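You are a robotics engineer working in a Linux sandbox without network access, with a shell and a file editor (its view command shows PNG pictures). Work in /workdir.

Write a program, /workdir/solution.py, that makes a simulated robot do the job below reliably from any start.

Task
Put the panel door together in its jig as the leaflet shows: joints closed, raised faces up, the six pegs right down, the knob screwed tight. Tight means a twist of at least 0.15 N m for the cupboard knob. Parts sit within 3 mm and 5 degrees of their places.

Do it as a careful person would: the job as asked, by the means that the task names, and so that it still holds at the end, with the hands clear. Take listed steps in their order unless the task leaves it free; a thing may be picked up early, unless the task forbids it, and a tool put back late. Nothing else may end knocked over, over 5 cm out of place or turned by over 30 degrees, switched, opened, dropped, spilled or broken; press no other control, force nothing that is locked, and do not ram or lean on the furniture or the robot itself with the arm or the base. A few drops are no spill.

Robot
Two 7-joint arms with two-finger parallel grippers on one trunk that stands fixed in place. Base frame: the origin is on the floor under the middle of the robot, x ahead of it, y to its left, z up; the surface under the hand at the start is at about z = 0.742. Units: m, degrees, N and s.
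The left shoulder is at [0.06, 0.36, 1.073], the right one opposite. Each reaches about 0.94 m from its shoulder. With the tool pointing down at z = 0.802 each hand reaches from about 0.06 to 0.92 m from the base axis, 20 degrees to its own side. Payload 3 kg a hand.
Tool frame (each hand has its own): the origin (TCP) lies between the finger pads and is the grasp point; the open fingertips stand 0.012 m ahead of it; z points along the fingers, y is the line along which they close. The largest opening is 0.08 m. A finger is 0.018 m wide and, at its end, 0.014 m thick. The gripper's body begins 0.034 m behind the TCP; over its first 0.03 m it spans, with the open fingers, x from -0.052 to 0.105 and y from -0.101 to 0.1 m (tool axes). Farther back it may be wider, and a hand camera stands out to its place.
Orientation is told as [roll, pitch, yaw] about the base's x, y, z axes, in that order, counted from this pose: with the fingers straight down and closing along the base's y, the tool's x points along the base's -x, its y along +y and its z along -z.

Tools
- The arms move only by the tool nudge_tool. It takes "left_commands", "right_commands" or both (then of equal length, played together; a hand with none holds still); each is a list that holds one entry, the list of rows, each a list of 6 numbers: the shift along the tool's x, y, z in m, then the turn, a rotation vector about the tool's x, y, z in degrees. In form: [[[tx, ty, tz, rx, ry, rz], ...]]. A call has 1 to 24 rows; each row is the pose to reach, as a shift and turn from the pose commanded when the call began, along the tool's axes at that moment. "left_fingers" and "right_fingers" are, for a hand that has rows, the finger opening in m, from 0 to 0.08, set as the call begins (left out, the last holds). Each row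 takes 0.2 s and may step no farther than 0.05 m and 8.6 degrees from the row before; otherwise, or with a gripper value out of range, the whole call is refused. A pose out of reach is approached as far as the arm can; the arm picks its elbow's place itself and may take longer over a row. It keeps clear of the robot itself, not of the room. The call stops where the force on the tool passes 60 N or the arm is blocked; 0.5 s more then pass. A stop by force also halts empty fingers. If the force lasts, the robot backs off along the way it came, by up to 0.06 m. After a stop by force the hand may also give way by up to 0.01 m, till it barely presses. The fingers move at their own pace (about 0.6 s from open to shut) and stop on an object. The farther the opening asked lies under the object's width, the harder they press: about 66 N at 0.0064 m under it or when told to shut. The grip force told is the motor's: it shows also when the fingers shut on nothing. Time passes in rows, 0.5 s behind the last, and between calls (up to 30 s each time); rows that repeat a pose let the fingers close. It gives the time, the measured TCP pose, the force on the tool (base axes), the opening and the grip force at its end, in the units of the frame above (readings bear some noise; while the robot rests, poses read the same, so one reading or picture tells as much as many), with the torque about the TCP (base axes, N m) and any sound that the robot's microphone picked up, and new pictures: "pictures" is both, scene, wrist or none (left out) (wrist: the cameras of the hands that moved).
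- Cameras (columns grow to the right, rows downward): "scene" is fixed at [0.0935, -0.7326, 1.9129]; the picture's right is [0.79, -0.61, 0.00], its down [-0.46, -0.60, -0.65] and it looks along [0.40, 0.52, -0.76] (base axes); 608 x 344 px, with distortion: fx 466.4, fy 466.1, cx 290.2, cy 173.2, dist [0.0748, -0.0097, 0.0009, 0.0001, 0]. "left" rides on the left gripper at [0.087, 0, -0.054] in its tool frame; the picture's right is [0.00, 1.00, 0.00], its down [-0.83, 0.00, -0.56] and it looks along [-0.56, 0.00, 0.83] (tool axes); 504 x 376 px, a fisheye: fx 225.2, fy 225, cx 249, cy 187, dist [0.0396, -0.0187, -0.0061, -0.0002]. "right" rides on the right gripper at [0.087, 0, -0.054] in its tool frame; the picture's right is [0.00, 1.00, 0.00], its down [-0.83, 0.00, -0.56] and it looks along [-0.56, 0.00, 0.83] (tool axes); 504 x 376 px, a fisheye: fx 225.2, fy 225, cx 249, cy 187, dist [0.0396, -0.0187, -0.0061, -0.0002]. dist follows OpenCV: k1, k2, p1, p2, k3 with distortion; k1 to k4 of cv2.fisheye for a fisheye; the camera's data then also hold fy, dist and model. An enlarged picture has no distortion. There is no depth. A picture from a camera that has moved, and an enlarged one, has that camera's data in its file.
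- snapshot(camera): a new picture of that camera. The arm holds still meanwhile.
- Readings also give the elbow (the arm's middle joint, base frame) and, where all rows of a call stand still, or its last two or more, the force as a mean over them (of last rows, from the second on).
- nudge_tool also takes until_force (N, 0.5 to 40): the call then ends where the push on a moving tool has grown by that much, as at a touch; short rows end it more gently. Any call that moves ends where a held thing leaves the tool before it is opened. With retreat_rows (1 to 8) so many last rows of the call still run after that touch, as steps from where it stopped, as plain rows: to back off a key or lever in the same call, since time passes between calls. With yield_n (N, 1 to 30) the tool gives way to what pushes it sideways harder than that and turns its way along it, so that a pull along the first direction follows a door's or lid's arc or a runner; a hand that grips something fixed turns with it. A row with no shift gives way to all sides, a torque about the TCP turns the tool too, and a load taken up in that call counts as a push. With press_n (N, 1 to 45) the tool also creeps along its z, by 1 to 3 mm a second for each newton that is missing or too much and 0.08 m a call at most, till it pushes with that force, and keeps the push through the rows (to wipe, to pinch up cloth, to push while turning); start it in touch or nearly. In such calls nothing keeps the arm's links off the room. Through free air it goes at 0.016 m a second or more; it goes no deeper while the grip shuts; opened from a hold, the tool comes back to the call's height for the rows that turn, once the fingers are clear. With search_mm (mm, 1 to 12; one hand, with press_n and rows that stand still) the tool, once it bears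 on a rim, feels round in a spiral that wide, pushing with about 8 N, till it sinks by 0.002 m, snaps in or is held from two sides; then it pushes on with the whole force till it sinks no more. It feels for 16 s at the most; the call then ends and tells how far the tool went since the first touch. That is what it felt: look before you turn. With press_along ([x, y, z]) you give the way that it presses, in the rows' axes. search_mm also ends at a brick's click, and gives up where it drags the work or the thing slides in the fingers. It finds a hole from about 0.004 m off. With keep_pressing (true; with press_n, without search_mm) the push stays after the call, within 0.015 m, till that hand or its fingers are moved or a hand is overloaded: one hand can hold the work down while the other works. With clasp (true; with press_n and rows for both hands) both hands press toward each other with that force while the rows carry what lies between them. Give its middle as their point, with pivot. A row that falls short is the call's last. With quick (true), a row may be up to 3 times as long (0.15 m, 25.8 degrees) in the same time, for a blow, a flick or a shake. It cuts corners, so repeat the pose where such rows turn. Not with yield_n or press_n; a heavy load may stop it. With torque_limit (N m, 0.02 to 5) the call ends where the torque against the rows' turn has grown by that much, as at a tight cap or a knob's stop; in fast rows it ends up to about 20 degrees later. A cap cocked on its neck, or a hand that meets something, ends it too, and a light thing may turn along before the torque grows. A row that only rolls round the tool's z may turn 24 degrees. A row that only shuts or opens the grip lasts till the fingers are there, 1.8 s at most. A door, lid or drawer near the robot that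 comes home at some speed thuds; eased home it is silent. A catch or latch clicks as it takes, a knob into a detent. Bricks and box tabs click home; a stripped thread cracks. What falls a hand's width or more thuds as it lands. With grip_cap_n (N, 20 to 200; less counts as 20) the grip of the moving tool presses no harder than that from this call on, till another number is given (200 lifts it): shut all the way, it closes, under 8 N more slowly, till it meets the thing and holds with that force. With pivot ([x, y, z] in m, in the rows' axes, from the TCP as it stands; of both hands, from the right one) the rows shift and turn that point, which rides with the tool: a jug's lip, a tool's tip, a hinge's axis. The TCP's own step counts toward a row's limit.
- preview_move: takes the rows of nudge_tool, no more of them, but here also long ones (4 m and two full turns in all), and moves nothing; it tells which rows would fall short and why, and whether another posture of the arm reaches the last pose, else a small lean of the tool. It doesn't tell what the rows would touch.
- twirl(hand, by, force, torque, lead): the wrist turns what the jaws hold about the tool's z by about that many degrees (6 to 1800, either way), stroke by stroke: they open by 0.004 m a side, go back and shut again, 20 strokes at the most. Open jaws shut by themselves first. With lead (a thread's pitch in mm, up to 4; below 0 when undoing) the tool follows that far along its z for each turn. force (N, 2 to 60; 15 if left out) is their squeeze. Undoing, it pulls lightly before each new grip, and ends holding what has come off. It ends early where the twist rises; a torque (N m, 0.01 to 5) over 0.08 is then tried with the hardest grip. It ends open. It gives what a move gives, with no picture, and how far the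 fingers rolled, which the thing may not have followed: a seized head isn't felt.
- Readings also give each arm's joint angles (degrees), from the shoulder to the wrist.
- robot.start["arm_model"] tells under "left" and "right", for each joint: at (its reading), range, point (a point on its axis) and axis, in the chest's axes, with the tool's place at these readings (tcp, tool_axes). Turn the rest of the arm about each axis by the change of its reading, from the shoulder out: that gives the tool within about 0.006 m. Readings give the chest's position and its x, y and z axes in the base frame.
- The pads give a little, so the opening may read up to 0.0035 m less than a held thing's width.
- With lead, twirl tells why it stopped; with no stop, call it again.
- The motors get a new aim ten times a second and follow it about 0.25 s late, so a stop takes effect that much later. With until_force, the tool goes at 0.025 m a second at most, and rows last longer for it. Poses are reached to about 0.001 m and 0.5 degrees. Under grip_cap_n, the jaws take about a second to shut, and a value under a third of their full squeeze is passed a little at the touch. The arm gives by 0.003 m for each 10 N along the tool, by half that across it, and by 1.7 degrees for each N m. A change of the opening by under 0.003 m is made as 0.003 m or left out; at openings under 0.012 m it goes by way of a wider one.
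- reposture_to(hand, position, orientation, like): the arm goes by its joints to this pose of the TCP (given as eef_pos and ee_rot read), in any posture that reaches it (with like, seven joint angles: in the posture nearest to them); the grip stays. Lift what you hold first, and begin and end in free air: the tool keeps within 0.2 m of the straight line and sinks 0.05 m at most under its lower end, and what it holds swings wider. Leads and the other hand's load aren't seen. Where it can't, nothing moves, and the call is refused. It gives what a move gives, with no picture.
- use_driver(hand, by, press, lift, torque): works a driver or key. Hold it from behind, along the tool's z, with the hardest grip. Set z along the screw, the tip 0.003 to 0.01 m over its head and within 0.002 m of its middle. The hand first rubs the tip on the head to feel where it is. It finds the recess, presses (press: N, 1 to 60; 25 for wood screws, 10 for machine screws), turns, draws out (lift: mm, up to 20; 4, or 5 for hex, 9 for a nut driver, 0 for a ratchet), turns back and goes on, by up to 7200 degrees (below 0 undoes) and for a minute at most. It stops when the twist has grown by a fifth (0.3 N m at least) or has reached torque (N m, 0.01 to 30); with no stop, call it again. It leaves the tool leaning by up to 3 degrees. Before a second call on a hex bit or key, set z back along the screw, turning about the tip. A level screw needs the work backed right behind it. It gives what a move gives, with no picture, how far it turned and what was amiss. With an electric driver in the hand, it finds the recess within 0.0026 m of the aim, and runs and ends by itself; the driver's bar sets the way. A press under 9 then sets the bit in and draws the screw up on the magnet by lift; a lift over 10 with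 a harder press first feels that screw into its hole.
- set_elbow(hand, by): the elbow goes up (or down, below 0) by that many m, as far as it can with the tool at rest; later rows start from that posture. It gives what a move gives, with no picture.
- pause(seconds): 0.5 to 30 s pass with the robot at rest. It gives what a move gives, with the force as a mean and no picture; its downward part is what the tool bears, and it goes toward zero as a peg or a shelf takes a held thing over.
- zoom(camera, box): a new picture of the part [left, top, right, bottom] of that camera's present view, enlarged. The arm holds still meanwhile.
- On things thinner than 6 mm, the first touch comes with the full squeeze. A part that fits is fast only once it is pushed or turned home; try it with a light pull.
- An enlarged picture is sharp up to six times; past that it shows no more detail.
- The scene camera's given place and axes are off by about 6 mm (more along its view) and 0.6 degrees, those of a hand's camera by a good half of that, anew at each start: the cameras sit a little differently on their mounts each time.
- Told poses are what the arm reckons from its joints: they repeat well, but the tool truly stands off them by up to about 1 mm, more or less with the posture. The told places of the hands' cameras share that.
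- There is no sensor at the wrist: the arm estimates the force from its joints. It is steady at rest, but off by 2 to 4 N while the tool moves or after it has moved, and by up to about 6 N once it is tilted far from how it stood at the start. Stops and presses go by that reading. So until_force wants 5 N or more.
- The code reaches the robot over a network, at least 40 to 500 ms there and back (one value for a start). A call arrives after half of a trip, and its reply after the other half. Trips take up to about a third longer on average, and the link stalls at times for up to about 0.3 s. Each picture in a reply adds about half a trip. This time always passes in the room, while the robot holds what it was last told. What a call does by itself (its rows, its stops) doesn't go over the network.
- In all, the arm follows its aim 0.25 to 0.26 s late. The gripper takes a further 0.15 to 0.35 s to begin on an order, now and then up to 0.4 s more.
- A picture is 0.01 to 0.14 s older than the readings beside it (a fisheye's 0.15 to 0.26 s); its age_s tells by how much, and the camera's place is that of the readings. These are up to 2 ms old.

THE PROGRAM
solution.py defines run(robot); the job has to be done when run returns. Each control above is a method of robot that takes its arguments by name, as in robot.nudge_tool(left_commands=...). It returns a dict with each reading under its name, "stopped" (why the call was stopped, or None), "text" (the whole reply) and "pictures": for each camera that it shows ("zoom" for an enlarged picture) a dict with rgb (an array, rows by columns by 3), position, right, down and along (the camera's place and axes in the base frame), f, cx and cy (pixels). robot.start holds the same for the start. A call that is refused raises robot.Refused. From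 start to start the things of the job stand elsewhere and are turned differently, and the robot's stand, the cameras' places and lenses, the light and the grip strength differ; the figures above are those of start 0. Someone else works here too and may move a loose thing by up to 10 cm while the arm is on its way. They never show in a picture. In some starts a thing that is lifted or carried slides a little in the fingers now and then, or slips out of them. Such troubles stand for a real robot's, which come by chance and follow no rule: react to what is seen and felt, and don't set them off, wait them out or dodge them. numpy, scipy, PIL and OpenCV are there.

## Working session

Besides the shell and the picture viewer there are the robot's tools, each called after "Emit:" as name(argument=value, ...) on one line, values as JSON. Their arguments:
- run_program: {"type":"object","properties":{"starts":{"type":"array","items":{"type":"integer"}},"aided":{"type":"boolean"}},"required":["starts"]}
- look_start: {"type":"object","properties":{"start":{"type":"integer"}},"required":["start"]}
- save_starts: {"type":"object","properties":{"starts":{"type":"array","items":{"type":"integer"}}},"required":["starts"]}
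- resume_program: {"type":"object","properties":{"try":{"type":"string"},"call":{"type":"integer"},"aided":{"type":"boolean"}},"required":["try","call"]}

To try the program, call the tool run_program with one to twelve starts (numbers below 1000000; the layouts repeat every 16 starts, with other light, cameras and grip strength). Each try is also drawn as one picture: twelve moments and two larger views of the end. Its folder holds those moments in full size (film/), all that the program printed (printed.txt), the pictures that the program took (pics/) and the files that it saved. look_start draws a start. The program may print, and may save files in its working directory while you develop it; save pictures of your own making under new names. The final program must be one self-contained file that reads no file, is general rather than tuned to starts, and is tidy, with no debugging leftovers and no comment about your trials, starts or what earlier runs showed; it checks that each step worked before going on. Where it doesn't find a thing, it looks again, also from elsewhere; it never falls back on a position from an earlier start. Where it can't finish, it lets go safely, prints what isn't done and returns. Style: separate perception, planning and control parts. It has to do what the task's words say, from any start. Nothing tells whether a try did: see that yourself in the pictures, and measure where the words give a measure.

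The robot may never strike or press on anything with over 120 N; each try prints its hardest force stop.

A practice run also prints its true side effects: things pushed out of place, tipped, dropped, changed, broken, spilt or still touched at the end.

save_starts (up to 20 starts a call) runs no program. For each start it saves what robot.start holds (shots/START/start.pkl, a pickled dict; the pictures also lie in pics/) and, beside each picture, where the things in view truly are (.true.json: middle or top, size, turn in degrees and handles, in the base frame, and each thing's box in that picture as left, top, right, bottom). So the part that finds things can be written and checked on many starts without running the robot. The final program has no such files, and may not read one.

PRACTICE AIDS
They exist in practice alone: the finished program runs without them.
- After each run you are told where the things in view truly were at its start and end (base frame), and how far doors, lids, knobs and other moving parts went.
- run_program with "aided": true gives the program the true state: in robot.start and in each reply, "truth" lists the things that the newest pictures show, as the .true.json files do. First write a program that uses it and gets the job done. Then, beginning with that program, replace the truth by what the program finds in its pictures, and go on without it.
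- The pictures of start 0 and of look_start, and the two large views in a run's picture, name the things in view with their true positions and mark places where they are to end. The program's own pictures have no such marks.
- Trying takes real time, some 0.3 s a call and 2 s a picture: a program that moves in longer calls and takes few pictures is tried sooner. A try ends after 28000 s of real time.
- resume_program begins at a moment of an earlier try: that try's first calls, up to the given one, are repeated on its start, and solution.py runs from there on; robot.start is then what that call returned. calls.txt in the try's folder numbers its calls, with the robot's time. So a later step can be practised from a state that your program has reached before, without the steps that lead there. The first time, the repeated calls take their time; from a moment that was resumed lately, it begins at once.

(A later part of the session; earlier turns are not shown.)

```bash
cd /workdir && cat dev.py && cat build.py && cat off.py | head -60; ls runs | tr '\n' ' '
```

```text
# ---------------------------------------------------------------- development harness (not in the final program)
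import pickle as _pk, time as _tm, traceback as _tb, os as _os
np.set_printoptions(precision=1, suppress=True, linewidth=200)
_SH = {x.name: x for x in (*STILES, *RAILS, *PANELS, *MUNTINS, *TURNED)}
_G = dict(n=0, t=0.0, hands=None, log=None)
def L(*a):
    if _G['log'] is None: _G['log'] = open('log.txt', 'w')
    print(f"[{_G['n']} {_G['t']:.0f}s]", *a, file=_G['log'], flush=True)
class _Stop(BaseException): pass
class _Rob:
    def __init__(s, r): s._r = r; s.start = dict(r.start); s.Refused = r.Refused
    def __getattr__(s, k):
        f = getattr(s._r, k)
        def g(**kw):
            _G['n'] += 1
            try: out = f(**kw)
            except s.Refused as e: L('REFUSED', k, e); raise
            _G['t'] = out.get('time_s', _G['t'])
            if k in ('snapshot', 'zoom'):
                arm = [a for a in _G['hands'].arms if a.side == kw['camera']][0]
                p = dict(list(out['pictures'].values())[0]); p['rgb'] = cv2.imencode('.jpg', np.asarray(p['rgb'])[..., ::-1], [cv2.IMWRITE_JPEG_QUALITY, 97, cv2.IMWRITE_JPEG_SAMPLING_FACTOR, 0x111111])[1]
                with open('views.pkl', 'ab') as fh: _pk.dump((_G['n'], arm.side, p, arm.pose, arm.opening, arm.camera.correction), fh)
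            else:
                notes = [l for l in out['text'].split('\n') if l and not l.startswith(('left_', 'right_', 'time_s', 'chest', 'truth', 'left joints allow', 'right joints allow'))]
                side = kw.get('hand') or ('left' if 'left_commands' in kw else 'right')
                if (out['stopped'] and 'as much as was asked' not in out['text']) or k == 'twirl' or 'press_n' in kw or ('reach' in out['text'] and k != 'set_elbow') or 'sound' in out['text'] or VERBOSE:
                    L('   ', k, side, out['stopped'] if k == 'twirl' else '', {a: b for a, b in kw.items() if 'commands' not in a and a != 'press_along'}, 'F', np.array(out.get(side + '_wrist_force', 0)), ' | '.join(notes)[:420])
            if _G['t'] > MAX_T: raise _Stop()
            return out
        return g
def _where(t):
    j = _G['hands'].bench.jig
    return f"{t.shape.name}@{j.local(t.pose[:3, 3])} yaw {wrapped(heading(t.pose[:3, 0]) - heading(j.inward)):.1f} tilt {t.tilt:.0f} s{t.score:.2f}"
def _fmt(a):
    if isinstance(a, Thing): return _where(a)
    if isinstance(a, Transfer): return _where(a.thing)
    if isinstance(a, Place): return f"->({a.x},{a.y})"
    if isinstance(a, Arm): return a.side
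    return ''
def _wrap(cls, name, before=None, after=None):
    f = getattr(cls, name) if cls else globals()[name]
    def g(*a, **k):
        if before: before(*a, **k)
        out = f(*a, **k)
        if after: after(out, *a, **k)
        return out
    if cls: setattr(cls, name, g)
    else: globals()[name] = g
def _save(fitter):
    b = fitter.bench; d = lambda t: (t.shape.name, t.pose, t.sides_known)
    st = dict(jig=b.jig.pose, hinge=b.hinge.pose, leaflet=(b.leaflet.shape is LEAFLET, b.leaflet.pose), loose=[d(t) for t in b.loose], fitted={PLACES.index(p): d(t) for p, t in b.fitted.items()},
              cams={a.side: (a.camera.correction, a.lens) for a in fitter.hands.arms}, line_ups={PLACES.index(p): n for p, n in b.tries.items()}, order=[a.side for a in fitter.hands.arms], model=fitter.hands.arm.robot.start['arm_model'])
    with open('states.pkl', 'ab') as fh: _pk.dump((_G['n'], st), fh)
    if len(b.fitted) >= STOP_AFTER: raise _Stop()
_wrap(Fitter, 'advance', _save)
for _c, _ns in ((Fitter, 'line_up push_home start_peg press_peg start_knob tighten_knob'), (Handler, 'park move make_room put_back')):
    for _n in _ns.split(): _wrap(_c, _n, lambda s, *a, _n=_n, **k: L(_n.upper(), *map(_fmt, a)))
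_wrap(Fitter, 'knob_height', after=lambda o, *a: L('   knob height', round(o / MM, 1)))
_wrap(Fitter, 'measure_door', after=lambda o, *a: L('DOOR gap, rack', np.array(o) / MM))
_wrap(Fitter, 'record', lambda s, t, p: L('DONE', _where(t)))
_wrap(Bench, 'find_leaflet', after=lambda o, s, v: L(_where(s.leaflet)))
_wrap(Scout, 'find_groove', lambda s, *a: L('GROOVE', *map(_fmt, a)))
_wrap(Scout, 'find_again', lambda s, *a: L('FIND AGAIN', [x.name for x in s.hands.bench.missing()]))
_wrap(Hands, '__init__', after=lambda o, s, r: _G.update(hands=s))
_wrap(None, 'calibrate', after=lambda o, c, t, v: L('calibrated', round(o, 2), c.correction[:3] / MM, (c.correction[3:] / DEG).round(2).tolist(), _where(t)))
_wrap(Bench, 'refine_camera', after=lambda o, s, c, v: L('refined', c.correction[:3] / MM, (c.correction[3:] / DEG).round(2).tolist()))
_wrap(Bench, 'refit_jig', after=lambda o, s, v: L('jig', round(o, 2), s.jig.pose[:3, 3] / MM, round(heading(s.jig.inward), 2)))
_wrap(Bench, 'find_missing', lambda s, v: _G.update(old=list(s.loose)), lambda o, s, v: [L('   found', _where(t), '' if t.sides_known else 'groove?') for t in s.loose if t not in _G['old']])
_wrap(Handler, 'grip', lambda s, o: L('   plan', (o.reach.side, (o.grasp.pose[:3, 3] / MM).round().tolist(), 'lean', round(angle_between(o.grasp.pose[:3, 2], -UP) * -np.sign(o.grasp.pose[2, 0])), 'open', round(o.opening / MM), 'goal', s.bench.jig.local(o.goal[:3, 3]).round(1).tolist())))
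def _d(a, b, R): return f"{(R.T @ (a[:3, 3] - b[:3, 3])) / MM} {R.T @ turn_vector(a[:3, :3] @ b[:3, :3].T) / DEG}"
_wrap(None, 'refit_in_hand', after=lambda o, t, tool, *a: L('   in hand', t.shape.name, _d(o.pose, t.pose, tool[:3, :3]), round(o.score, 2), 'width', round(_G['hands'].arm.opening / MM, 1)))
_wrap(Bench, 'refit', lambda s, t, *a, **k: _G.update(p=t.pose), lambda o, s, t, *a, **k: (t in s.loose or not o or np.abs(t.pose - _G['p'])[:3, 3].max() > 0.7 * MM) and L('   refit', _where(t), 'moved', _d(t.pose, _G['p'], s.jig.pose[:3, :3])))
_wrap(Arm, 'feel', after=lambda o, s, goal, *a, **k: L('   feel', o, 'left', (_G['hands'].bench.jig.pose[:3, :3].T @ (goal - s.pose)[:3, 3]) / MM, 'F', s.read('wrist_force')))
_wrap(Setback, '__init__', lambda s, m, *a: L('SETBACK', m))
_wrap(Arm, 'use', lambda s, *a, **k: _G.update(j=s.read('joint angles').round().tolist(), q=s.pose), lambda o, s, *a, **k: L('   joints', _G['j'], '->', s.read('joint angles').round().tolist(), _d(s.pose, _G['q'], np.eye(3))))
for _n in ('press_down', 'search_down'): _wrap(Arm, _n, lambda s, *a, **k: _G.update(q=s.pose), lambda o, s, *a, **k: L('   went', _d(s.pose, _G['q'], np.eye(3))))
if DROPS:
    import random as _rd
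    _bring = Handler.bring
    def _dropping(s, transfer, height):
        if 'rng' not in _G: _G['rng'] = _rd.Random(round(s.bench.jig.pose[0, 3] * 1e6)); _G['drops'] = 0
        rng = _G['rng']
        if rng.random() < DROPS:
            arm = s.hands.arm; arm.step(UP * 25 * MM)
            route = plan_route(arm.reach, arm.aim, shifted(transfer.goal @ transfer.grasp.pose, UP * height), s.hands.room, arm.opening, arm.load)
            k = rng.randrange(len(route)); L('PRACTICE DROP', arm.load.shape.name, k, len(route), s.bench.jig.local((route[k] @ arm.load.pose)[:3, 3]))
            arm.follow(route[:k + 1])
            arm.nudge(route[k:k + 4], arm.opening + 6 * MM); arm.step(UP * 30 * MM); arm.set_fingers(0.0)
        return _bring(s, transfer, height)
    Handler.bring = _dropping
if SKIP:
    LEAFLET_STEPS[1:4] = []
_persist = persist
def persist(action, done, recover):
    b = _G['hands'].bench
    if not (b and b.loose + list(b.fitted) and (done() or not b.open_places() and action.__name__ != 'square_up')): _persist(action, done, recover)
_run = run
def run(robot):
    r = _Rob(robot); t0 = _tm.time()
    if RESUME:
        st = _pk.loads(RESUME)
        r.start['arm_model'] = st['model']
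        r.start.update(robot.pause(seconds=0.5)); _G['n'] = RESUME_N + 1
        r.start['pictures'] = {h: {'position': np.zeros(3)} for h in ('left', 'right')}
        def stock(s):
            def mk(d):
                t = Thing(_SH[d[0]], d[1]); t.sides_known = d[2]; return t
            b = s.hands.bench = Bench(Jig(st['jig'])); b.hinge.pose = st['hinge']
            if st.get('leaflet', (0,))[0]: b.leaflet = Thing(LEAFLET, st['leaflet'][1])
            b.loose = [mk(d) for d in st['loose']]; b.fitted = {PLACES[i]: mk(d) for i, d in st['fitted'].items()}
            b.tries.update({PLACES[i]: n for i, n in st.get('line_ups', {}).items()})
            for a in s.hands.arms: a.camera.correction, a.lens = st['cams'][a.side]
            s.hands.arms.sort(key=lambda a: st['order'].index(a.side))
            return b
        Scout.take_stock = stock
    try: (EXPERIMENT or _run)(r)
    except _Stop: print('stopped early')
    except Exception: L(_tb.format_exc()); print(_tb.format_exc()[-300:])
    b = _G['hands'].bench
    print('fitted', b and len(b.fitted), 'calls', _G['n'], 'sim', round(_G['t']), 'real', round(_tm.time() - t0))
"""build.py final | build.py dev [stop=N] [maxt=S] [resume=RUN:CALL] [exp=file] [v=1]"""
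import sys,glob,pickle
src=''.join(open(f).read() for f in sorted(glob.glob('/workdir/src/*.py')))
def stream(f):
    with open(f,'rb') as fh:
        while True:
            try: yield pickle.load(fh)
            except EOFError: return
if sys.argv[1]=='dev':
    o=dict(a.split('=') for a in sys.argv[2:]); res=None; n=0
    if 'resume' in o:
        r,n=o['resume'].split(':'); n=int(n); S=dict(stream(glob.glob(f'/workdir/runs/{r}*/states.pkl')[0]))
        assert n in S,list(S); res=pickle.dumps(S[n])
    src+=f"\nSTOP_AFTER={o.get('stop',99)}\nMAX_T={o.get('maxt',4000)}\nDROPS={o.get('drops',0)}\nSKIP={o.get('skip',0)}\nVERBOSE={o.get('v',0)}\nRESUME={res!r}\nRESUME_N={n}\nEXPERIMENT=None\n"+open('/workdir/dev.py').read()
    if 'exp' in o: src+=open(o['exp']).read()
compile(src,'solution.py','exec'); open('/workdir/solution.py','w').write(src)
import glob,pickle,time,sys
from PIL import Image
for f in sorted(glob.glob('/workdir/src/*.py')): exec(compile(open(f).read(),f,'exec'))
np.set_printoptions(precision=2,suppress=True,linewidth=170)
NAMES={'knob stile':(KNOB_STILE,90),'end rail':(END_RAIL,90),'lock rail':(LOCK_RAIL,90),'short raised panel':(SHORT_PANEL,90),'long raised panel':(LONG_PANEL,90),'short muntin':(SHORT_MUNTIN,90),'long muntin':(LONG_MUNTIN,90),'drawbore peg':(PEG,0)}
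STARTS=[0,2,3,4,6,8,9,10,12,13,14,15]
def dataset(s):
    d=pickle.load(open(f'/workdir/data/{s}.pkl','rb')); cams={'left':Camera(),'right':Camera()}; V=[]
    for p in d['pics']:
        v=View(p,cams[p['hand']],frame(p['tcp'],Rotation.from_euler('xyz',p['rot'],degrees=True).as_matrix()@POINTING_DOWN),0.08); v.tag=p['tag']; v.side=p['hand']; V.append(v)
    T=[]
    for t in d['truth']:
        sh,dy=NAMES[t['name']]; th=Thing(sh,frame([*t['centre'][:2],t['foot_top_z'][0]],yawed(t['yaw']+dy))); th.true=t; T.append(th)
    return d,cams,V,T
def draw(view,things,scene=None,sc=1):
    im=cv2.resize(view.rgb.clip(0,255).astype(np.uint8),None,fx=sc,fy=sc,interpolation=cv2.INTER_CUBIC)
    for t in things:
        s=EdgeScan(view,t,things if scene is None else scene,2*MM)
        for (u,v),o in zip((view.project(s.points)+.5)*sc-.5,s.outline): cv2.circle(im,(int(round(u)),int(round(v))),1,(0,255,255) if o else (255,0,255),-1)
    return im[::-1,::-1]
def sheet(ims,cols,out='/workdir/pics/m1.png'):
    w=max(i.shape[1] for i in ims);h=max(i.shape[0] for i in ims)
    W=Image.new('RGB',(w*cols,h*((len(ims)+cols-1)//cols)))
    for k,i in enumerate(ims): W.paste(Image.fromarray(np.ascontiguousarray(i)),(w*(k%cols),h*(k//cols)))
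    W.save(out)
002_start1 003_start1 004_start1 006_start10 007_start10 008_start0 008_start10 009_start12 009_start13 009_start14 009_start15 009_start2 009_start3 009_start4 009_start6 009_start8 009_start9 010_start0 011_start0 012_start0 013_start0 014_start0 015_start3 015_start4 015_start6 016_start0 016_start33 016_start34 016_start37 016_start38 016_start39 016_start43 016_start44 016_start45 016_start47 017_start50 017_start51 017_start52 017_start54 017_start56 017_start57 017_start58 017_start59 017_start60 017_start61 017_start62 017_start63 018_start59 019_start62 020_start64 020_start66 020_start67 020_start72 020_start76 020_start78 021_start81 021_start84 021_start86 021_start89 021_start90 021_start91 021_start93 021_start95 022_start84 023_start84 024_start84 025_start84 026_start84 027_start101 027_start103 027_start104 027_start108 027_start110 027_start96 027_start98 027_start99 
```

```bash
cd /workdir && for r in runs/01[5-7]_* runs/02[017]_*; do echo "== $(basename $r) L$(( $(basename $r | sed 's/.*start//') % 16 ))  $(grep -E "calibrated" $r/log.txt | awk '{printf "%s ", $4}') jig $(grep -E "\] jig " $r/log.txt | awk '{printf "%s ", $4}')"; done; for r in runs/027_start98 runs/027_start99 runs/027_start96; do grep -E "calibrated|\] jig |refined" $r/log.txt | cut -c1-200; done
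```

```text
== 015_start3 L3  0.82 0.92  jig 0.64 0.93 
== 015_start4 L4  0.89 0.84  jig 0.81 0.91 
== 015_start6 L6  0.87 0.9  jig 0.84 0.93 
== 016_start0 L0  0.85 0.91  jig 0.67 0.93 
== 016_start33 L1  0.86 0.87  jig 0.52 0.73 
== 016_start34 L2  0.89 the 0.89 the 0.89 the 0.88 the 0.87 the 0.89 the 0.89 the 0.9 the  jig 
== 016_start37 L5  0.88 0.76  jig 0.94 0.95 
== 016_start38 L6  0.89 0.91  jig 0.82 0.88 
== 016_start39 L7  0.88 0.87  jig 0.78 0.88 
== 016_start43 L11  0.87 0.73  jig 0.91 0.95 
== 016_start44 L12  0.89 0.88  jig 0.69 0.94 
== 016_start45 L13  0.77 0.92  jig 0.85 0.92 
== 016_start47 L15  0.89 0.84  jig 0.87 0.88 
== 017_start50 L2  0.88 0.83  jig 0.75 0.86 
== 017_start51 L3  0.86 0.86  jig 0.9 0.9 
== 017_start52 L4  0.83 0.91  jig 0.74 0.91 
== 017_start54 L6  0.89 0.92  jig 0.78 0.88 
== 017_start56 L8  0.82 0.88  jig 0.63 0.89 
== 017_start57 L9  0.87 0.78  jig 0.8 0.89 
== 017_start58 L10  0.85 0.89  jig 0.8 0.91 
== 017_start59 L11  0.84 0.91  jig 0.64 0.86 
== 017_start60 L12  0.87 0.73  jig 0.58 0.91 
== 017_start61 L13  0.86 0.9  jig 0.74 0.73 
== 017_start62 L14  0.86 0.87  jig 0.73 0.91 
== 017_start63 L15  0.88 0.89  jig 0.87 0.92 
== 020_start64 L0  0.85 0.84  jig 0.9 0.85 
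== 020_start66 L2  0.87 0.84  jig 0.93 0.93 
== 020_start67 L3  0.87 0.91  jig 0.73 0.8 
== 020_start72 L8  0.88 0.91  jig 0.8 0.94 
== 020_start76 L12  0.87 0.83  jig 0.62 0.9 
== 020_start78 L14  0.86 0.86  jig 0.88 0.94 
== 021_start81 L1  0.89 0.87  jig 0.62 0.83 
== 021_start84 L4  0.9 0.83  jig 0.88 0.93 
== 021_start86 L6  0.86 0.77  jig 0.58 0.74 
== 021_start89 L9  0.88 0.84  jig 0.61 0.77 
== 021_start90 L10  0.83 0.52 0.66  jig 0.6 0.92 
== 021_start91 L11  0.87 0.87  jig 0.81 0.83 
== 021_start93 L13  0.85 0.91  jig 0.92 0.93 
== 021_start95 L15  0.88 0.79  jig 0.75 0.91 
== 027_start101 L5  0.87 0.9  jig 0.61 0.93 
== 027_start103 L7  0.85 0.91  jig 0.67 0.95 
== 027_start104 L8  0.88 0.92  jig 0.9 0.92 
== 027_start108 L12  0.88 0.88  jig 0.75 0.76 
== 027_start110 L14  0.88 0.81  jig 0.91 0.92 
== 027_start96 L0  0.86 0.71  jig 0.76 0.89 
== 027_start98 L2  0.84 0.83  jig 0.58 0.65 
== 027_start99 L3  0.87 0.63  jig 0.66 0.65 
[24 43s] calibrated 0.84 [-1.2  1.5  1.9] [0.1, 0.45, -0.36] end rail@[-120.8  174.7    0.6] yaw 8.5 tilt 0 s0.84
[44 80s] calibrated 0.83 [ 1.1 -0.4  3.1] [0.21, -0.08, -0.15] long panel@[ -96.  -362.9    0.7] yaw -0.1 tilt 0 s0.89
[83 134s] jig 0.58 [778.5 238.4 753. ] 7.0
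[83 134s] refined [-0.1  1.4  0.8] [-0.07, 0.18, 0.03]
[83 134s] refined [ 0.8 -1.3  3.9] [0.12, -0.04, 0.04]
[83 134s] jig 0.65 [778.4 237.3 753.3] 6.54
[23 29s] calibrated 0.87 [-2.5 -2.3 -2.7] [-0.02, 0.09, -0.04] end rail@[-161.9  328.1   -1.2] yaw 158.1 tilt 0 s0.90
[43 57s] calibrated 0.63 [7.3 6.1 3.3] [-0.23, -0.7, 0.69] short panel@[-160.2 -247.4    0.5] yaw 59.3 tilt 0 s0.94
[82 95s] jig 0.66 [819.8  76.8 751.5] -0.96
[82 95s] refined [-1.3 -2.6 -2.1] [-0.03, -0.25, 0.17]
[82 95s] refined [5.7 3.  6.4] [-0.51, -0.09, 0.04]
[82 95s] jig 0.65 [819.8  77.4 748.4] -1.47
[22 39s] calibrated 0.86 [-0.7  3.3  2.5] [0.13, -0.19, 0.16] end rail@[-195.8  254.6    0.2] yaw 154.9 tilt 0 s0.90
[42 78s] calibrated 0.71 [-1.6  0.2 -4.8] [-0.28, 0.04, 0.08] long panel@[ -93.7 -364.2   -6.4] yaw 0.2 tilt 0 s0.90
[81 138s] jig 0.76 [730.2  75.3 753.2] -1.06
[81 138s] refined [-0.9  3.2  2.9] [0.1, -0.08, -0.22]
[81 138s] refined [-1.8 -0.3 -5.2] [-0.45, 0.13, -0.04]
[81 138s] jig 0.89 [730.3  75.8 753.6] -0.91
```

```bash
cd /workdir && cat src/c_find.py
```

```text
# ======================================================================================
# Perception: finding things without knowing where they lie
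# ======================================================================================

GRID = 2 * MM
SURE = 0.62
LIKELY = 0.45


def against_board(view):
    """Redness and brightness of each pixel, as multiples of those of the green board."""
    pixels = cv2.resize(view.rgb, None, fx=0.125, fy=0.125, interpolation=cv2.INTER_AREA).reshape(-1, 3) + 2
    pixels = pixels[pixels[:, 1] > 0.5 * np.median(pixels[:, 1])]
    redness = pixels[:, 0] / pixels[:, 1]
    board = np.median(pixels[redness < 1.08 * np.percentile(redness, 10)], axis=0)
    relative = (view.rgb + 2) / board
    return relative[..., 0] / relative[..., 1], relative[..., 1]


def sampled(image, pixels):
    return cv2.remap(image.astype(np.float32), np.clip(pixels, -9, 9000).astype(np.float32), None, cv2.INTER_LINEAR)


def level_grid(low, high, level, spacing):
    xs, ys = np.meshgrid(np.arange(low[0], high[0], spacing), np.arange(low[1], high[1], spacing))
    return np.stack([xs, ys, np.full_like(xs, level)], -1)


def peaks(score, floor, most):
    rows, columns = np.nonzero((score > floor) & (score == cv2.dilate(score, np.ones((7, 7)))))
    return sorted(zip(rows, columns), key=lambda cell: -score[cell])[:most]


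def best_views(views, point, most=6):
    showing = [view for view in views if view.shows(point[None])[0]]
    return sorted(showing, key=lambda view: np.linalg.norm(view.eye - point) * view.focal[0] ** -0.15)[:most]


def on_edge(shape, side):
    """The pose of a flat part rolled onto a long edge, with its middle over the origin."""
    rotation = turn(shape.along * side * 90 * DEG)
    return frame(UP * (shape.size @ shape.across) / 2 - rotation @ shape.middle, rotation)


def footprint(shape, edgewise):
    """In grid cells: half length and half width of the body, and the same of the tips."""
    extents = np.diff(shape.boxes)[..., 0] / 2 / GRID
    lengths, widths = extents @ shape.along, extents @ (UP if edgewise else shape.across)
    tip = lengths.argmax()
    return np.rint([lengths[0], widths[0], lengths[tip], widths[tip]]).astype(int)


def outline_hints(view, level, shapes, edgewise=False):
    """Where wood-coloured oblongs of these shapes show: (score, shape, point, yaw, view)."""
    half = 1.05 * (view.eye[2] - level)
    points = level_grid(view.eye - half, view.eye + half, level, GRID)
    pixels = view.project(points)
    shown = view.shows(points.reshape(-1, 3)).reshape(points.shape[:2])
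    shown = cv2.erode(shown.astype(np.float32), np.ones((3, 3)))
    wood = sampled(ramp(against_board(view)[0], 1.08, 1.2), pixels)
    image = np.log(view.colours(pixels) + 10)
    shade = image.mean(2, keepdims=True)
    gy, gx = np.gradient(np.dstack([shade, 2 * (image - shade)]), axis=(0, 1))
    xx, yy, xy = (gx * gx).sum(2), (gy * gy).sum(2), (gx * gy).sum(2)
    strength, double_angle = saturated(np.sqrt(xx + yy), 0.05) * shown, np.arctan2(2 * xy, xx - yy)
    size = strength.shape[::-1]
    hints = []
    for yaw in range(0, 180, 3):
        warp = cv2.getRotationMatrix2D((size[0] / 2, size[1] / 2), yaw, 1)
        facing = np.cos(double_angle - np.float32(2 * yaw * DEG))
        edges = cv2.warpAffine(strength * facing * facing * facing, warp, size)
        sides = cv2.dilate(np.maximum(-edges, 0), np.ones((3, 1)))
        ends = cv2.dilate(np.maximum(edges, 0), np.ones((1, 5)))
        filled = cv2.warpAffine(wood, warp, size)
        for shape in shapes:
            length, width, tip, tip_width = footprint(shape, edgewise)
            side, end = cv2.blur(sides, (2 * length - 1, 1)), cv2.blur(ends, (1, 2 * tip_width - 1))
            four = [np.roll(side, width, 0), np.roll(side, -width, 0), np.roll(end, tip, 1), np.roll(end, -tip, 1)]
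            score = (sum(four) / 4 + np.minimum(four[0], four[1]) + np.minimum(four[2], four[3]) / 2) / 2.5
            score *= cv2.blur(filled, (2 * length - 1, 2 * width - 1))
            for row, column in peaks(score, 0.45, 4):
                x, y = cv2.invertAffineTransform(warp) @ [column, row, 1] * GRID
                hints.append((score[row, column], shape, points[0, 0] + [x, y, 0], yaw - heading(shape.along), view))
    return hints


def distinct(hints):
    kept = []
    for hint in sorted(hints, key=lambda hint: -hint[0]):
        _, shape, point, yaw, _ = hint
        if not any(other[1] is shape and np.linalg.norm(other[2] - point) < 9 * MM
                   and abs(wrapped(2 * (other[3] - yaw))) < 25 for other in kept):
            kept.append(hint)
    return kept


def best_fit(shape, poses, views, scene, freedom):
    """Fits the shape from each of the poses, and gives the thing that is borne out best."""
    poses = list(poses)
    views = best_views(views, apply(poses[0], shape.middle))

    def ranked(starts, reaches):
        things = [Thing(shape, pose) for pose in starts]
        for thing in things:
            fit([thing], views, scene, freedom, reaches)
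            thing.score = support(thing, views, scene) or 0.0
        return sorted(things, key=lambda thing: -thing.score)

    rough = ranked(poses, (6 * MM, 3 * MM))[:3]
    if rough[0].score < SURE and shape not in TURNED:
        rough += ranked([rough[0].pose @ frame(shape.along * slide * MM) for slide in (-9, 9)], (5 * MM, 3 * MM))[:1]
    return ranked([thing.pose for thing in rough], (2 * MM, MM))[0]


def flat_poses(hint, level):
    _, shape, point, yaw, _ = hint
    return [frame([*point[:2], level], yawed(yaw + flip)) for flip in ((0, 180) if shape in STILES else (0,))]


def askew_poses(hint, jig):
    """Poses that would look like the hint although the part leans on an edge or on another part."""
    _, _, point, _, view = hint
    sight = (view.eye - point) / (view.eye - point)[2]
    return [shifted(turned_about(pose, point, pose[:3, :2] @ tilt * DEG), sight * rise * MM)
            for pose in flat_poses(hint, jig.level) for rise in (-12, -3, 8, 19)
            for tilt in ((0, 0), (14, 0), (-14, 0), (0, 14), (0, -14))]


def edgewise_poses(hint, jig):
    """A part that has tipped off the board has its upper face outward."""
    _, shape, point, yaw, view = hint
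    sight = (view.eye - point) / (view.eye - point)[2]
    over_hint = jig.level + shape.size @ shape.across - point[2]
    poses = [frame([*(point + sight * (over_hint + rise))[:2], jig.level + rise], yawed(yaw + flip)) @ on_edge(shape, side)
             for flip in (0, 180) for side in (-1, 1) for rise in (TABLE.height, 0, HINGE_STILE.height)]
    return [pose for pose in poses if shape in STILES or pose[:3, 2] @ (point - jig.board.middle) > 0]


def overlaps(thing, others):
    return any((other.distance(thing.cloud) < -2 * MM).mean() > 0.02 or other.distance(thing.middle[None])[0] < 2 * MM
               or thing.distance(other.middle[None])[0] < 0 for other in others)


def find_plain_parts(views, level, shapes):
    """All flat-lying parts of these shapes, where the board's level is known only roughly."""
    hints = distinct(hint for view in views if view.fisheye for hint in outline_hints(view, level + 15 * MM, shapes))
    found = []
    for hint in hints[:30]:
        if all(thing.distance(hint[2][None])[0] > 15 * MM for thing in found):
            thing = best_fit(hint[1], flat_poses(hint, level), views, [], LEVEL)
            if thing.score > SURE:
                found.append(thing)
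    return found


def find_flat_parts(views, jig, wanted, scene):
    """Looks for the wanted shapes (one entry for each piece) among what is not yet known."""
    wanted, found = list(wanted), []

    def hints_at(height, edgewise):
        shapes = [shape for shape in dict.fromkeys(wanted) if not (edgewise and shape in PANELS)]
        return distinct(hint for view in views if view.fisheye and shapes
                        for hint in outline_hints(view, jig.level + height, shapes, edgewise)
                        if jig.open_ground(hint[2]))

    def claim(hints, poses_of, freedom, floor, most):
        fits = []
        for hint in hints:
            known = scene + found + [thing for thing in fits if thing.score > 0.75]
            free = all(other.distance(hint[2][None])[0] > 3 * MM for other in known)
            if free and hint[1] in wanted and len(fits) < most:
                fits.append(best_fit(hint[1], poses_of(hint, jig), views, scene + found, freedom))
        for thing in sorted(fits, key=lambda thing: -thing.score):
            if thing.score > floor and thing.shape in wanted and not overlaps(thing, scene + found):
                wanted.remove(thing.shape)
                found.append(thing)

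    lying = hints_at(15 * MM, False)
    claim(lying, lambda hint, jig: flat_poses(hint, jig.level), FLAT, SURE, 60)
    claim(lying, askew_poses, FREE, SURE, 8)
    claim(hints_at(30 * MM, True), edgewise_poses, FLAT, (SURE + LIKELY) / 2, 10)
    claim(lying, askew_poses, FREE, LIKELY, 12)
    return found


def brown_map(view, level, known):
    """Per pixel: how much it looks like the dark turned parts, and whether that can be told there."""
    redness, brightness = against_board(view)
    window = 1 + 2 * int(30 * MM * view.focal[0] / (view.eye[2] - level))
    red_around, bright_around = (cv2.medianBlur(np.clip(80 * image, 1, 255).astype(np.uint8), window) / 80
                                 for image in (redness, brightness))
    dark = np.where(red_around > 1.15, ramp(brightness / bright_around, 0.85, 0.65), ramp(brightness, 1.4, 1.1))
    brown = (ramp(redness, 1.12, 1.26) * dark).astype(np.float32)
    telling = np.ones(brown.shape, np.float32)
    for thing in known:
        pixels = view.project(thing.cloud)
        pixels = pixels[view.contains(pixels, -60)]
        if len(pixels):
            cv2.fillConvexPoly(telling, cv2.convexHull(np.rint(pixels).astype(np.int32)), 0)
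    telling = cv2.erode(telling, np.ones((3, 3)))
    return np.dstack([brown * telling, telling])


def brownness(points, maps):
    """For a two-dimensional array of points, how brown the views show them on average."""
    total = np.zeros((*points.shape[:2], 2))
    for view, image in maps.items():
        sight = view.eye - points
        weight = view.shows(points.reshape(-1, 3)).reshape(points.shape[:2]) * ramp(unit(sight)[..., 2], 0.4, 0.8)
        total += sampled(image, view.project(points)) * weight[..., None]
    return (total[..., 0] / (total[..., 1] + 0.2)).astype(np.float32)


def on_side(shape):
    """The pose of a turned part lying on its side, with its middle over the origin."""
    rotation = turn([0, (90 if shape is PEG else 72) * DEG, 0])
    return frame(-rotation @ shape.middle - UP * ((shape.cloud - shape.middle) @ rotation[2]).min(), rotation)


def colour_match(thing, maps):
    """How much browner the inside of the thing shows than the air beside it."""
    local = thing.shape.cloud - thing.shape.middle
    beside = local + unit(local * [1, 1, 0]) * 9 * MM
    inside, outside = brownness(apply(thing.pose, np.array([0.7 * local, beside]) + thing.shape.middle), maps).mean(1)
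    return inside - 0.5 * outside


def brown_spots(maps, jig, heights):
    """Small brown places, at these heights over the board, on which the views agree."""
    given = []
    for height in heights:
        points = apply(jig.pose, level_grid((-0.31, -0.6), (0.23, 0.6), height * MM, 3 * MM))
        brown = brownness(points, maps)
        sharp, soft, wide = (cv2.GaussianBlur(brown, (0, 0), spread) for spread in (0.7, 3, 9))
        score = (sharp + 0.3 * soft - 0.8 * wide) * jig.open_ground(points).astype(np.float32)
        for cell in peaks(score, 0.5 if height > 10 else 0.4, 25):
            if all(np.hypot(*(points[cell] - other)[:2]) > 7 * MM for other in given):
                given.append(points[cell])
                yield points[cell]


def surface_under(point, jig, scene):
    """The height of the highest face on which something can lie at this point."""
    column = np.array([*point[:2], jig.level]) + UP * np.arange(-12, 41)[:, None] * MM
    solid = np.any([thing.distance(column) < 0.5 * MM for thing in [jig.board, *scene] if thing.shape not in TURNED], 0)
    return column[solid, 2].max(initial=column[0, 2])


def turned_fits(shape, spot, surface, jig, maps, views, scene, freedom):
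    """The peg or knob as it may stand or lie at this spot, scored by its outline and its colour."""
    near = {view: maps[view] for view in best_views(maps, spot, 4)}
    foot = frame([*spot[:2], jig.ground(spot)]) if shape is PEG else surface
    upright = [shifted(foot, np.array([x, y, 0]) * MM) for x in (-5, 0, 5) for y in (-5, 0, 5)]
    lying = [surface @ frame(rotation=yawed(yaw)) @ frame([slide * MM, 0, 0]) @ on_side(shape)
             for yaw in range(0, 360, 20) for slide in range(-18, 19, 6)]
    for poses, count in ((upright, 1), (lying, 4)):
        matches = [colour_match(Thing(shape, pose), near) for pose in poses]
        if max(matches) > 0.35:
            thing = best_fit(shape, [poses[index] for index in np.argsort(matches)[-count:]], views, scene, freedom)
            thing.score = np.sqrt(thing.score * max(colour_match(thing, near), 0))
            parts = [other for other in scene if other not in jig.fixtures]
            if surface_under(thing.middle, jig, parts) - 6 * MM < thing.cloud[:, 2].min() < surface[2, 3] + 11 * MM:
                yield thing


def find_turned_parts(views, jig, wanted, scene):
    """Looks for the wanted pegs and the knob, first beside the flat parts and then perched on them.

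    The shaded rims of the panels look much like pegs, so they come last and a find counts for less there.
    """
    wanted, found, doubtful = list(wanted), [], []

    def claim(floor):
        for thing in sorted(doubtful, key=lambda thing: -thing.score):
            if thing.score > floor and thing.shape in wanted and not overlaps(thing, found):
                wanted.remove(thing.shape)
                found.append(thing)

    frame_parts = (*STILES, *RAILS, *MUNTINS)
    for perches, doubt in (((), 0.0), (frame_parts, 0.02), ((*frame_parts, *PANELS), 0.21)):
        known = [thing for thing in scene + found if thing.shape in TURNED or len(thing.shape.samples) and thing.shape not in perches]
        maps = {view: brown_map(view, jig.level, known) for view in views if view.fisheye and wanted}
        for spot in brown_spots(maps, jig, (25, 42) if perches else (31, 19, 6, -6)):
            surface = frame([*spot[:2], surface_under(spot, jig, scene if perches else jig.fixtures)])
            if all(thing.distance(spot[None])[0] > 8 * MM for thing in found) and spot[2] < surface[2, 3] + 45 * MM:
                for shape in dict.fromkeys(wanted):
                    for thing in turned_fits(shape, spot, surface, jig, maps, views, scene, LEVEL if perches else FLAT):
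                        thing.score -= doubt
                        doubtful.append(thing)
                claim(SURE)
    claim(LIKELY)
    return found


def unlike_panel(points, field, views, scene):
    """For each point, how surely it is both darker than the panel's field and of another hue."""
    total, weights = np.zeros(len(points)), 0.2
    for view in views:
        if view.shows(field).mean() > 0.6:
            own, usual = (np.log(view.colours(view.project(spots.reshape(3, -1, 3))).reshape(-1, 3) + 4) for spots in (points, field))
            change = own - np.median(usual, 0)
            weight = view.shows(points, scene) * ramp(unit(view.eye - points)[:, 2], 0.7, 0.95)
            total += weight * ramp(np.abs(change[:, 1] - change[:, 0]), 0.04, 0.13) * ramp(-change[:, 0], 0.15, 0.35)
            weights += weight
    return total / weights


def find_peg_on_panels(views, jig, scene):
    """A peg that lies on one of the door's panels or in its shaded rim; or None."""
    stripes = np.array([(-3, y, z) for y in (-2.2, 0, 2.2) for z in range(3, 38, 5)]) * MM
    upright = [thing for thing in scene if thing.shape in TURNED]
    options = []
    for place in PANEL_PLACES:
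        centre, (half_x, half_y) = jig.at(place.x, place.y), place.shape.size[:2] / 2 - 10 * MM
        spots = itertools.product(np.linspace(-half_x, half_x, 19), np.linspace(-half_y, half_y, 23), range(0, 180, 30))
        poses = [centre @ frame([x, y, 15.5 * MM], yawed(yaw)) @ on_side(PEG) for x, y, yaw in spots]
        field = apply(centre, np.array(list(itertools.product((-8, 0, 8), (-15, 0, 15), [20]))) * MM)
        unlike = unlike_panel(np.vstack([apply(pose, stripes) for pose in poses]), field, best_views(views, field[4]), upright)
        options += zip(unlike.reshape(len(poses), 3, -1).min(1).mean(1), poses)
    options.sort(key=lambda option: -option[0])
    if options[0][0] < LIKELY:
        return None
    starts = [turned_about(pose, apply(pose, PEG.middle), UP * yaw) for _, pose in options[:5] for yaw in (0, np.pi)]
    peg = best_fit(PEG, starts, views, scene, 0.2 * LEVEL)
    peg.score += options[0][0] - LIKELY
    return peg
```

```bash
cd /workdir && ls runs/027_start98 runs/027_start98/* | head -40; grep -n "ORBIT" -A14 src/e_plan.py | head -70; sed -n '/^def stile_shape/,/^def rail_shape/p' src/a_model.py; cat t38.py
```

```text
runs/027_start98/calls.txt
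runs/027_start98/film.png
runs/027_start98/log.txt
runs/027_start98/printed.txt
runs/027_start98/solution.py
runs/027_start98/states.pkl
runs/027_start98/views.pkl

runs/027_start98:
calls.txt
film
film.png
log.txt
pics
printed.txt
solution.py
states.pkl
views.pkl

runs/027_start98/film:
00_0s.png
01_23s.png
02_43s.png
03_67s.png
04_92s.png
05_120s.png
06_170s.png
07_214s.png
08_269s.png
09_334s.png
10_391s.png
11_461s.png

runs/027_start98/pics:
000_left.json
000_left.png
000_right.json
000_right.png
000_scene.json
000_scene.png
8:ORBIT = ((-70, 32, 0), (0, 48, 18), (0, 8, -17), (70, 32, 0), (140, 32, 0))
9-BUILD_AREA = Shape("build area", [(-234, 0, -182, 182, 0, 50)])
10-
11-Grasp = namedtuple("Grasp", "pose width cost")
12-Transfer = namedtuple("Transfer", "thing reach grasp opening goal")
13-Push = namedtuple("Push", "thing reach start opening direction length")
14-
15-
16-class Solid:
17-    """The boxes of some things in the base frame."""
18-
19-    def __init__(self, things):
20-        self.centres = np.concatenate([apply(t.pose, t.shape.boxes.mean(2)) for t in things])
21-        self.halves = np.concatenate([np.diff(t.shape.boxes) / 2 * t.pose[:3, :3].T for t in things])
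22-
--
379:    for yaw, slant, lean in ORBIT:
380-        for more in (0, 8, -8, 16, -16):
381-            pose = viewpoint(lens, point, 0.2, reach.bearing(point) - reach.sign * yaw, slant + more, lean + more)
382-            if reach.strain(pose) < 3 and room.fits(pose, WIDEST_OPENING, 20 * MM):
383-                yield pose
384-                break
385-
386-
387-def plan_look(reach, lens, room, point, distance, slant, yaws):
388-    """A pose from which the arm sees the point, as nearly at this slant as it can; or None."""
389-    for more, yaw in itertools.product(range(0, 45, 8), yaws):
390-        pose = viewpoint(lens, point, distance, yaw, slant + more, min(slant + more - 22, 20))
391-        if slant + more < 56 and reach.strain(pose) < 1.5 and (room is None or room.fits(pose, WIDEST_OPENING, 20 * MM)):
392-            return pose
393-    return None
def stile_shape(name, side):
    """A stile whose slot opens toward side (1 or -1) along x."""
    holes = [circle(side * (18 - HOLE_DEPTH), y, 20, 5.05) for y in RAIL_Y]
    slot = [line((side * 18, -140, z), (side * 18, 140, z)) for z in (7, 13)]
    boxes = [(-18, 18, -158, 158, 0, 20)]
    if side > 0:
        boxes.append((STUD[0] - 3, STUD[0] + 3, STUD[1] - 3, STUD[1] + 3, 20, 30))
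    return Shape(name, boxes, rectangle(18, 158, 20) + holes, slot + lower_edges(18, 158, 20))


def rail_shape(name, half_width, grooves):
exec(open('rv.py').read())
import sys
ims=[]
r=sys.argv[1]
V=views(r,int(sys.argv[2]),int(sys.argv[-1]))
for n in map(int,sys.argv[2:]):
    v=V[n]
    ims.append(cv2.resize(v.rgb.clip(0,255).astype(np.uint8)[::-1,::-1],(500,int(500*v.size[1]/v.size[0])),interpolation=cv2.INTER_CUBIC))
sheet(ims,min(3,len(ims)))
```

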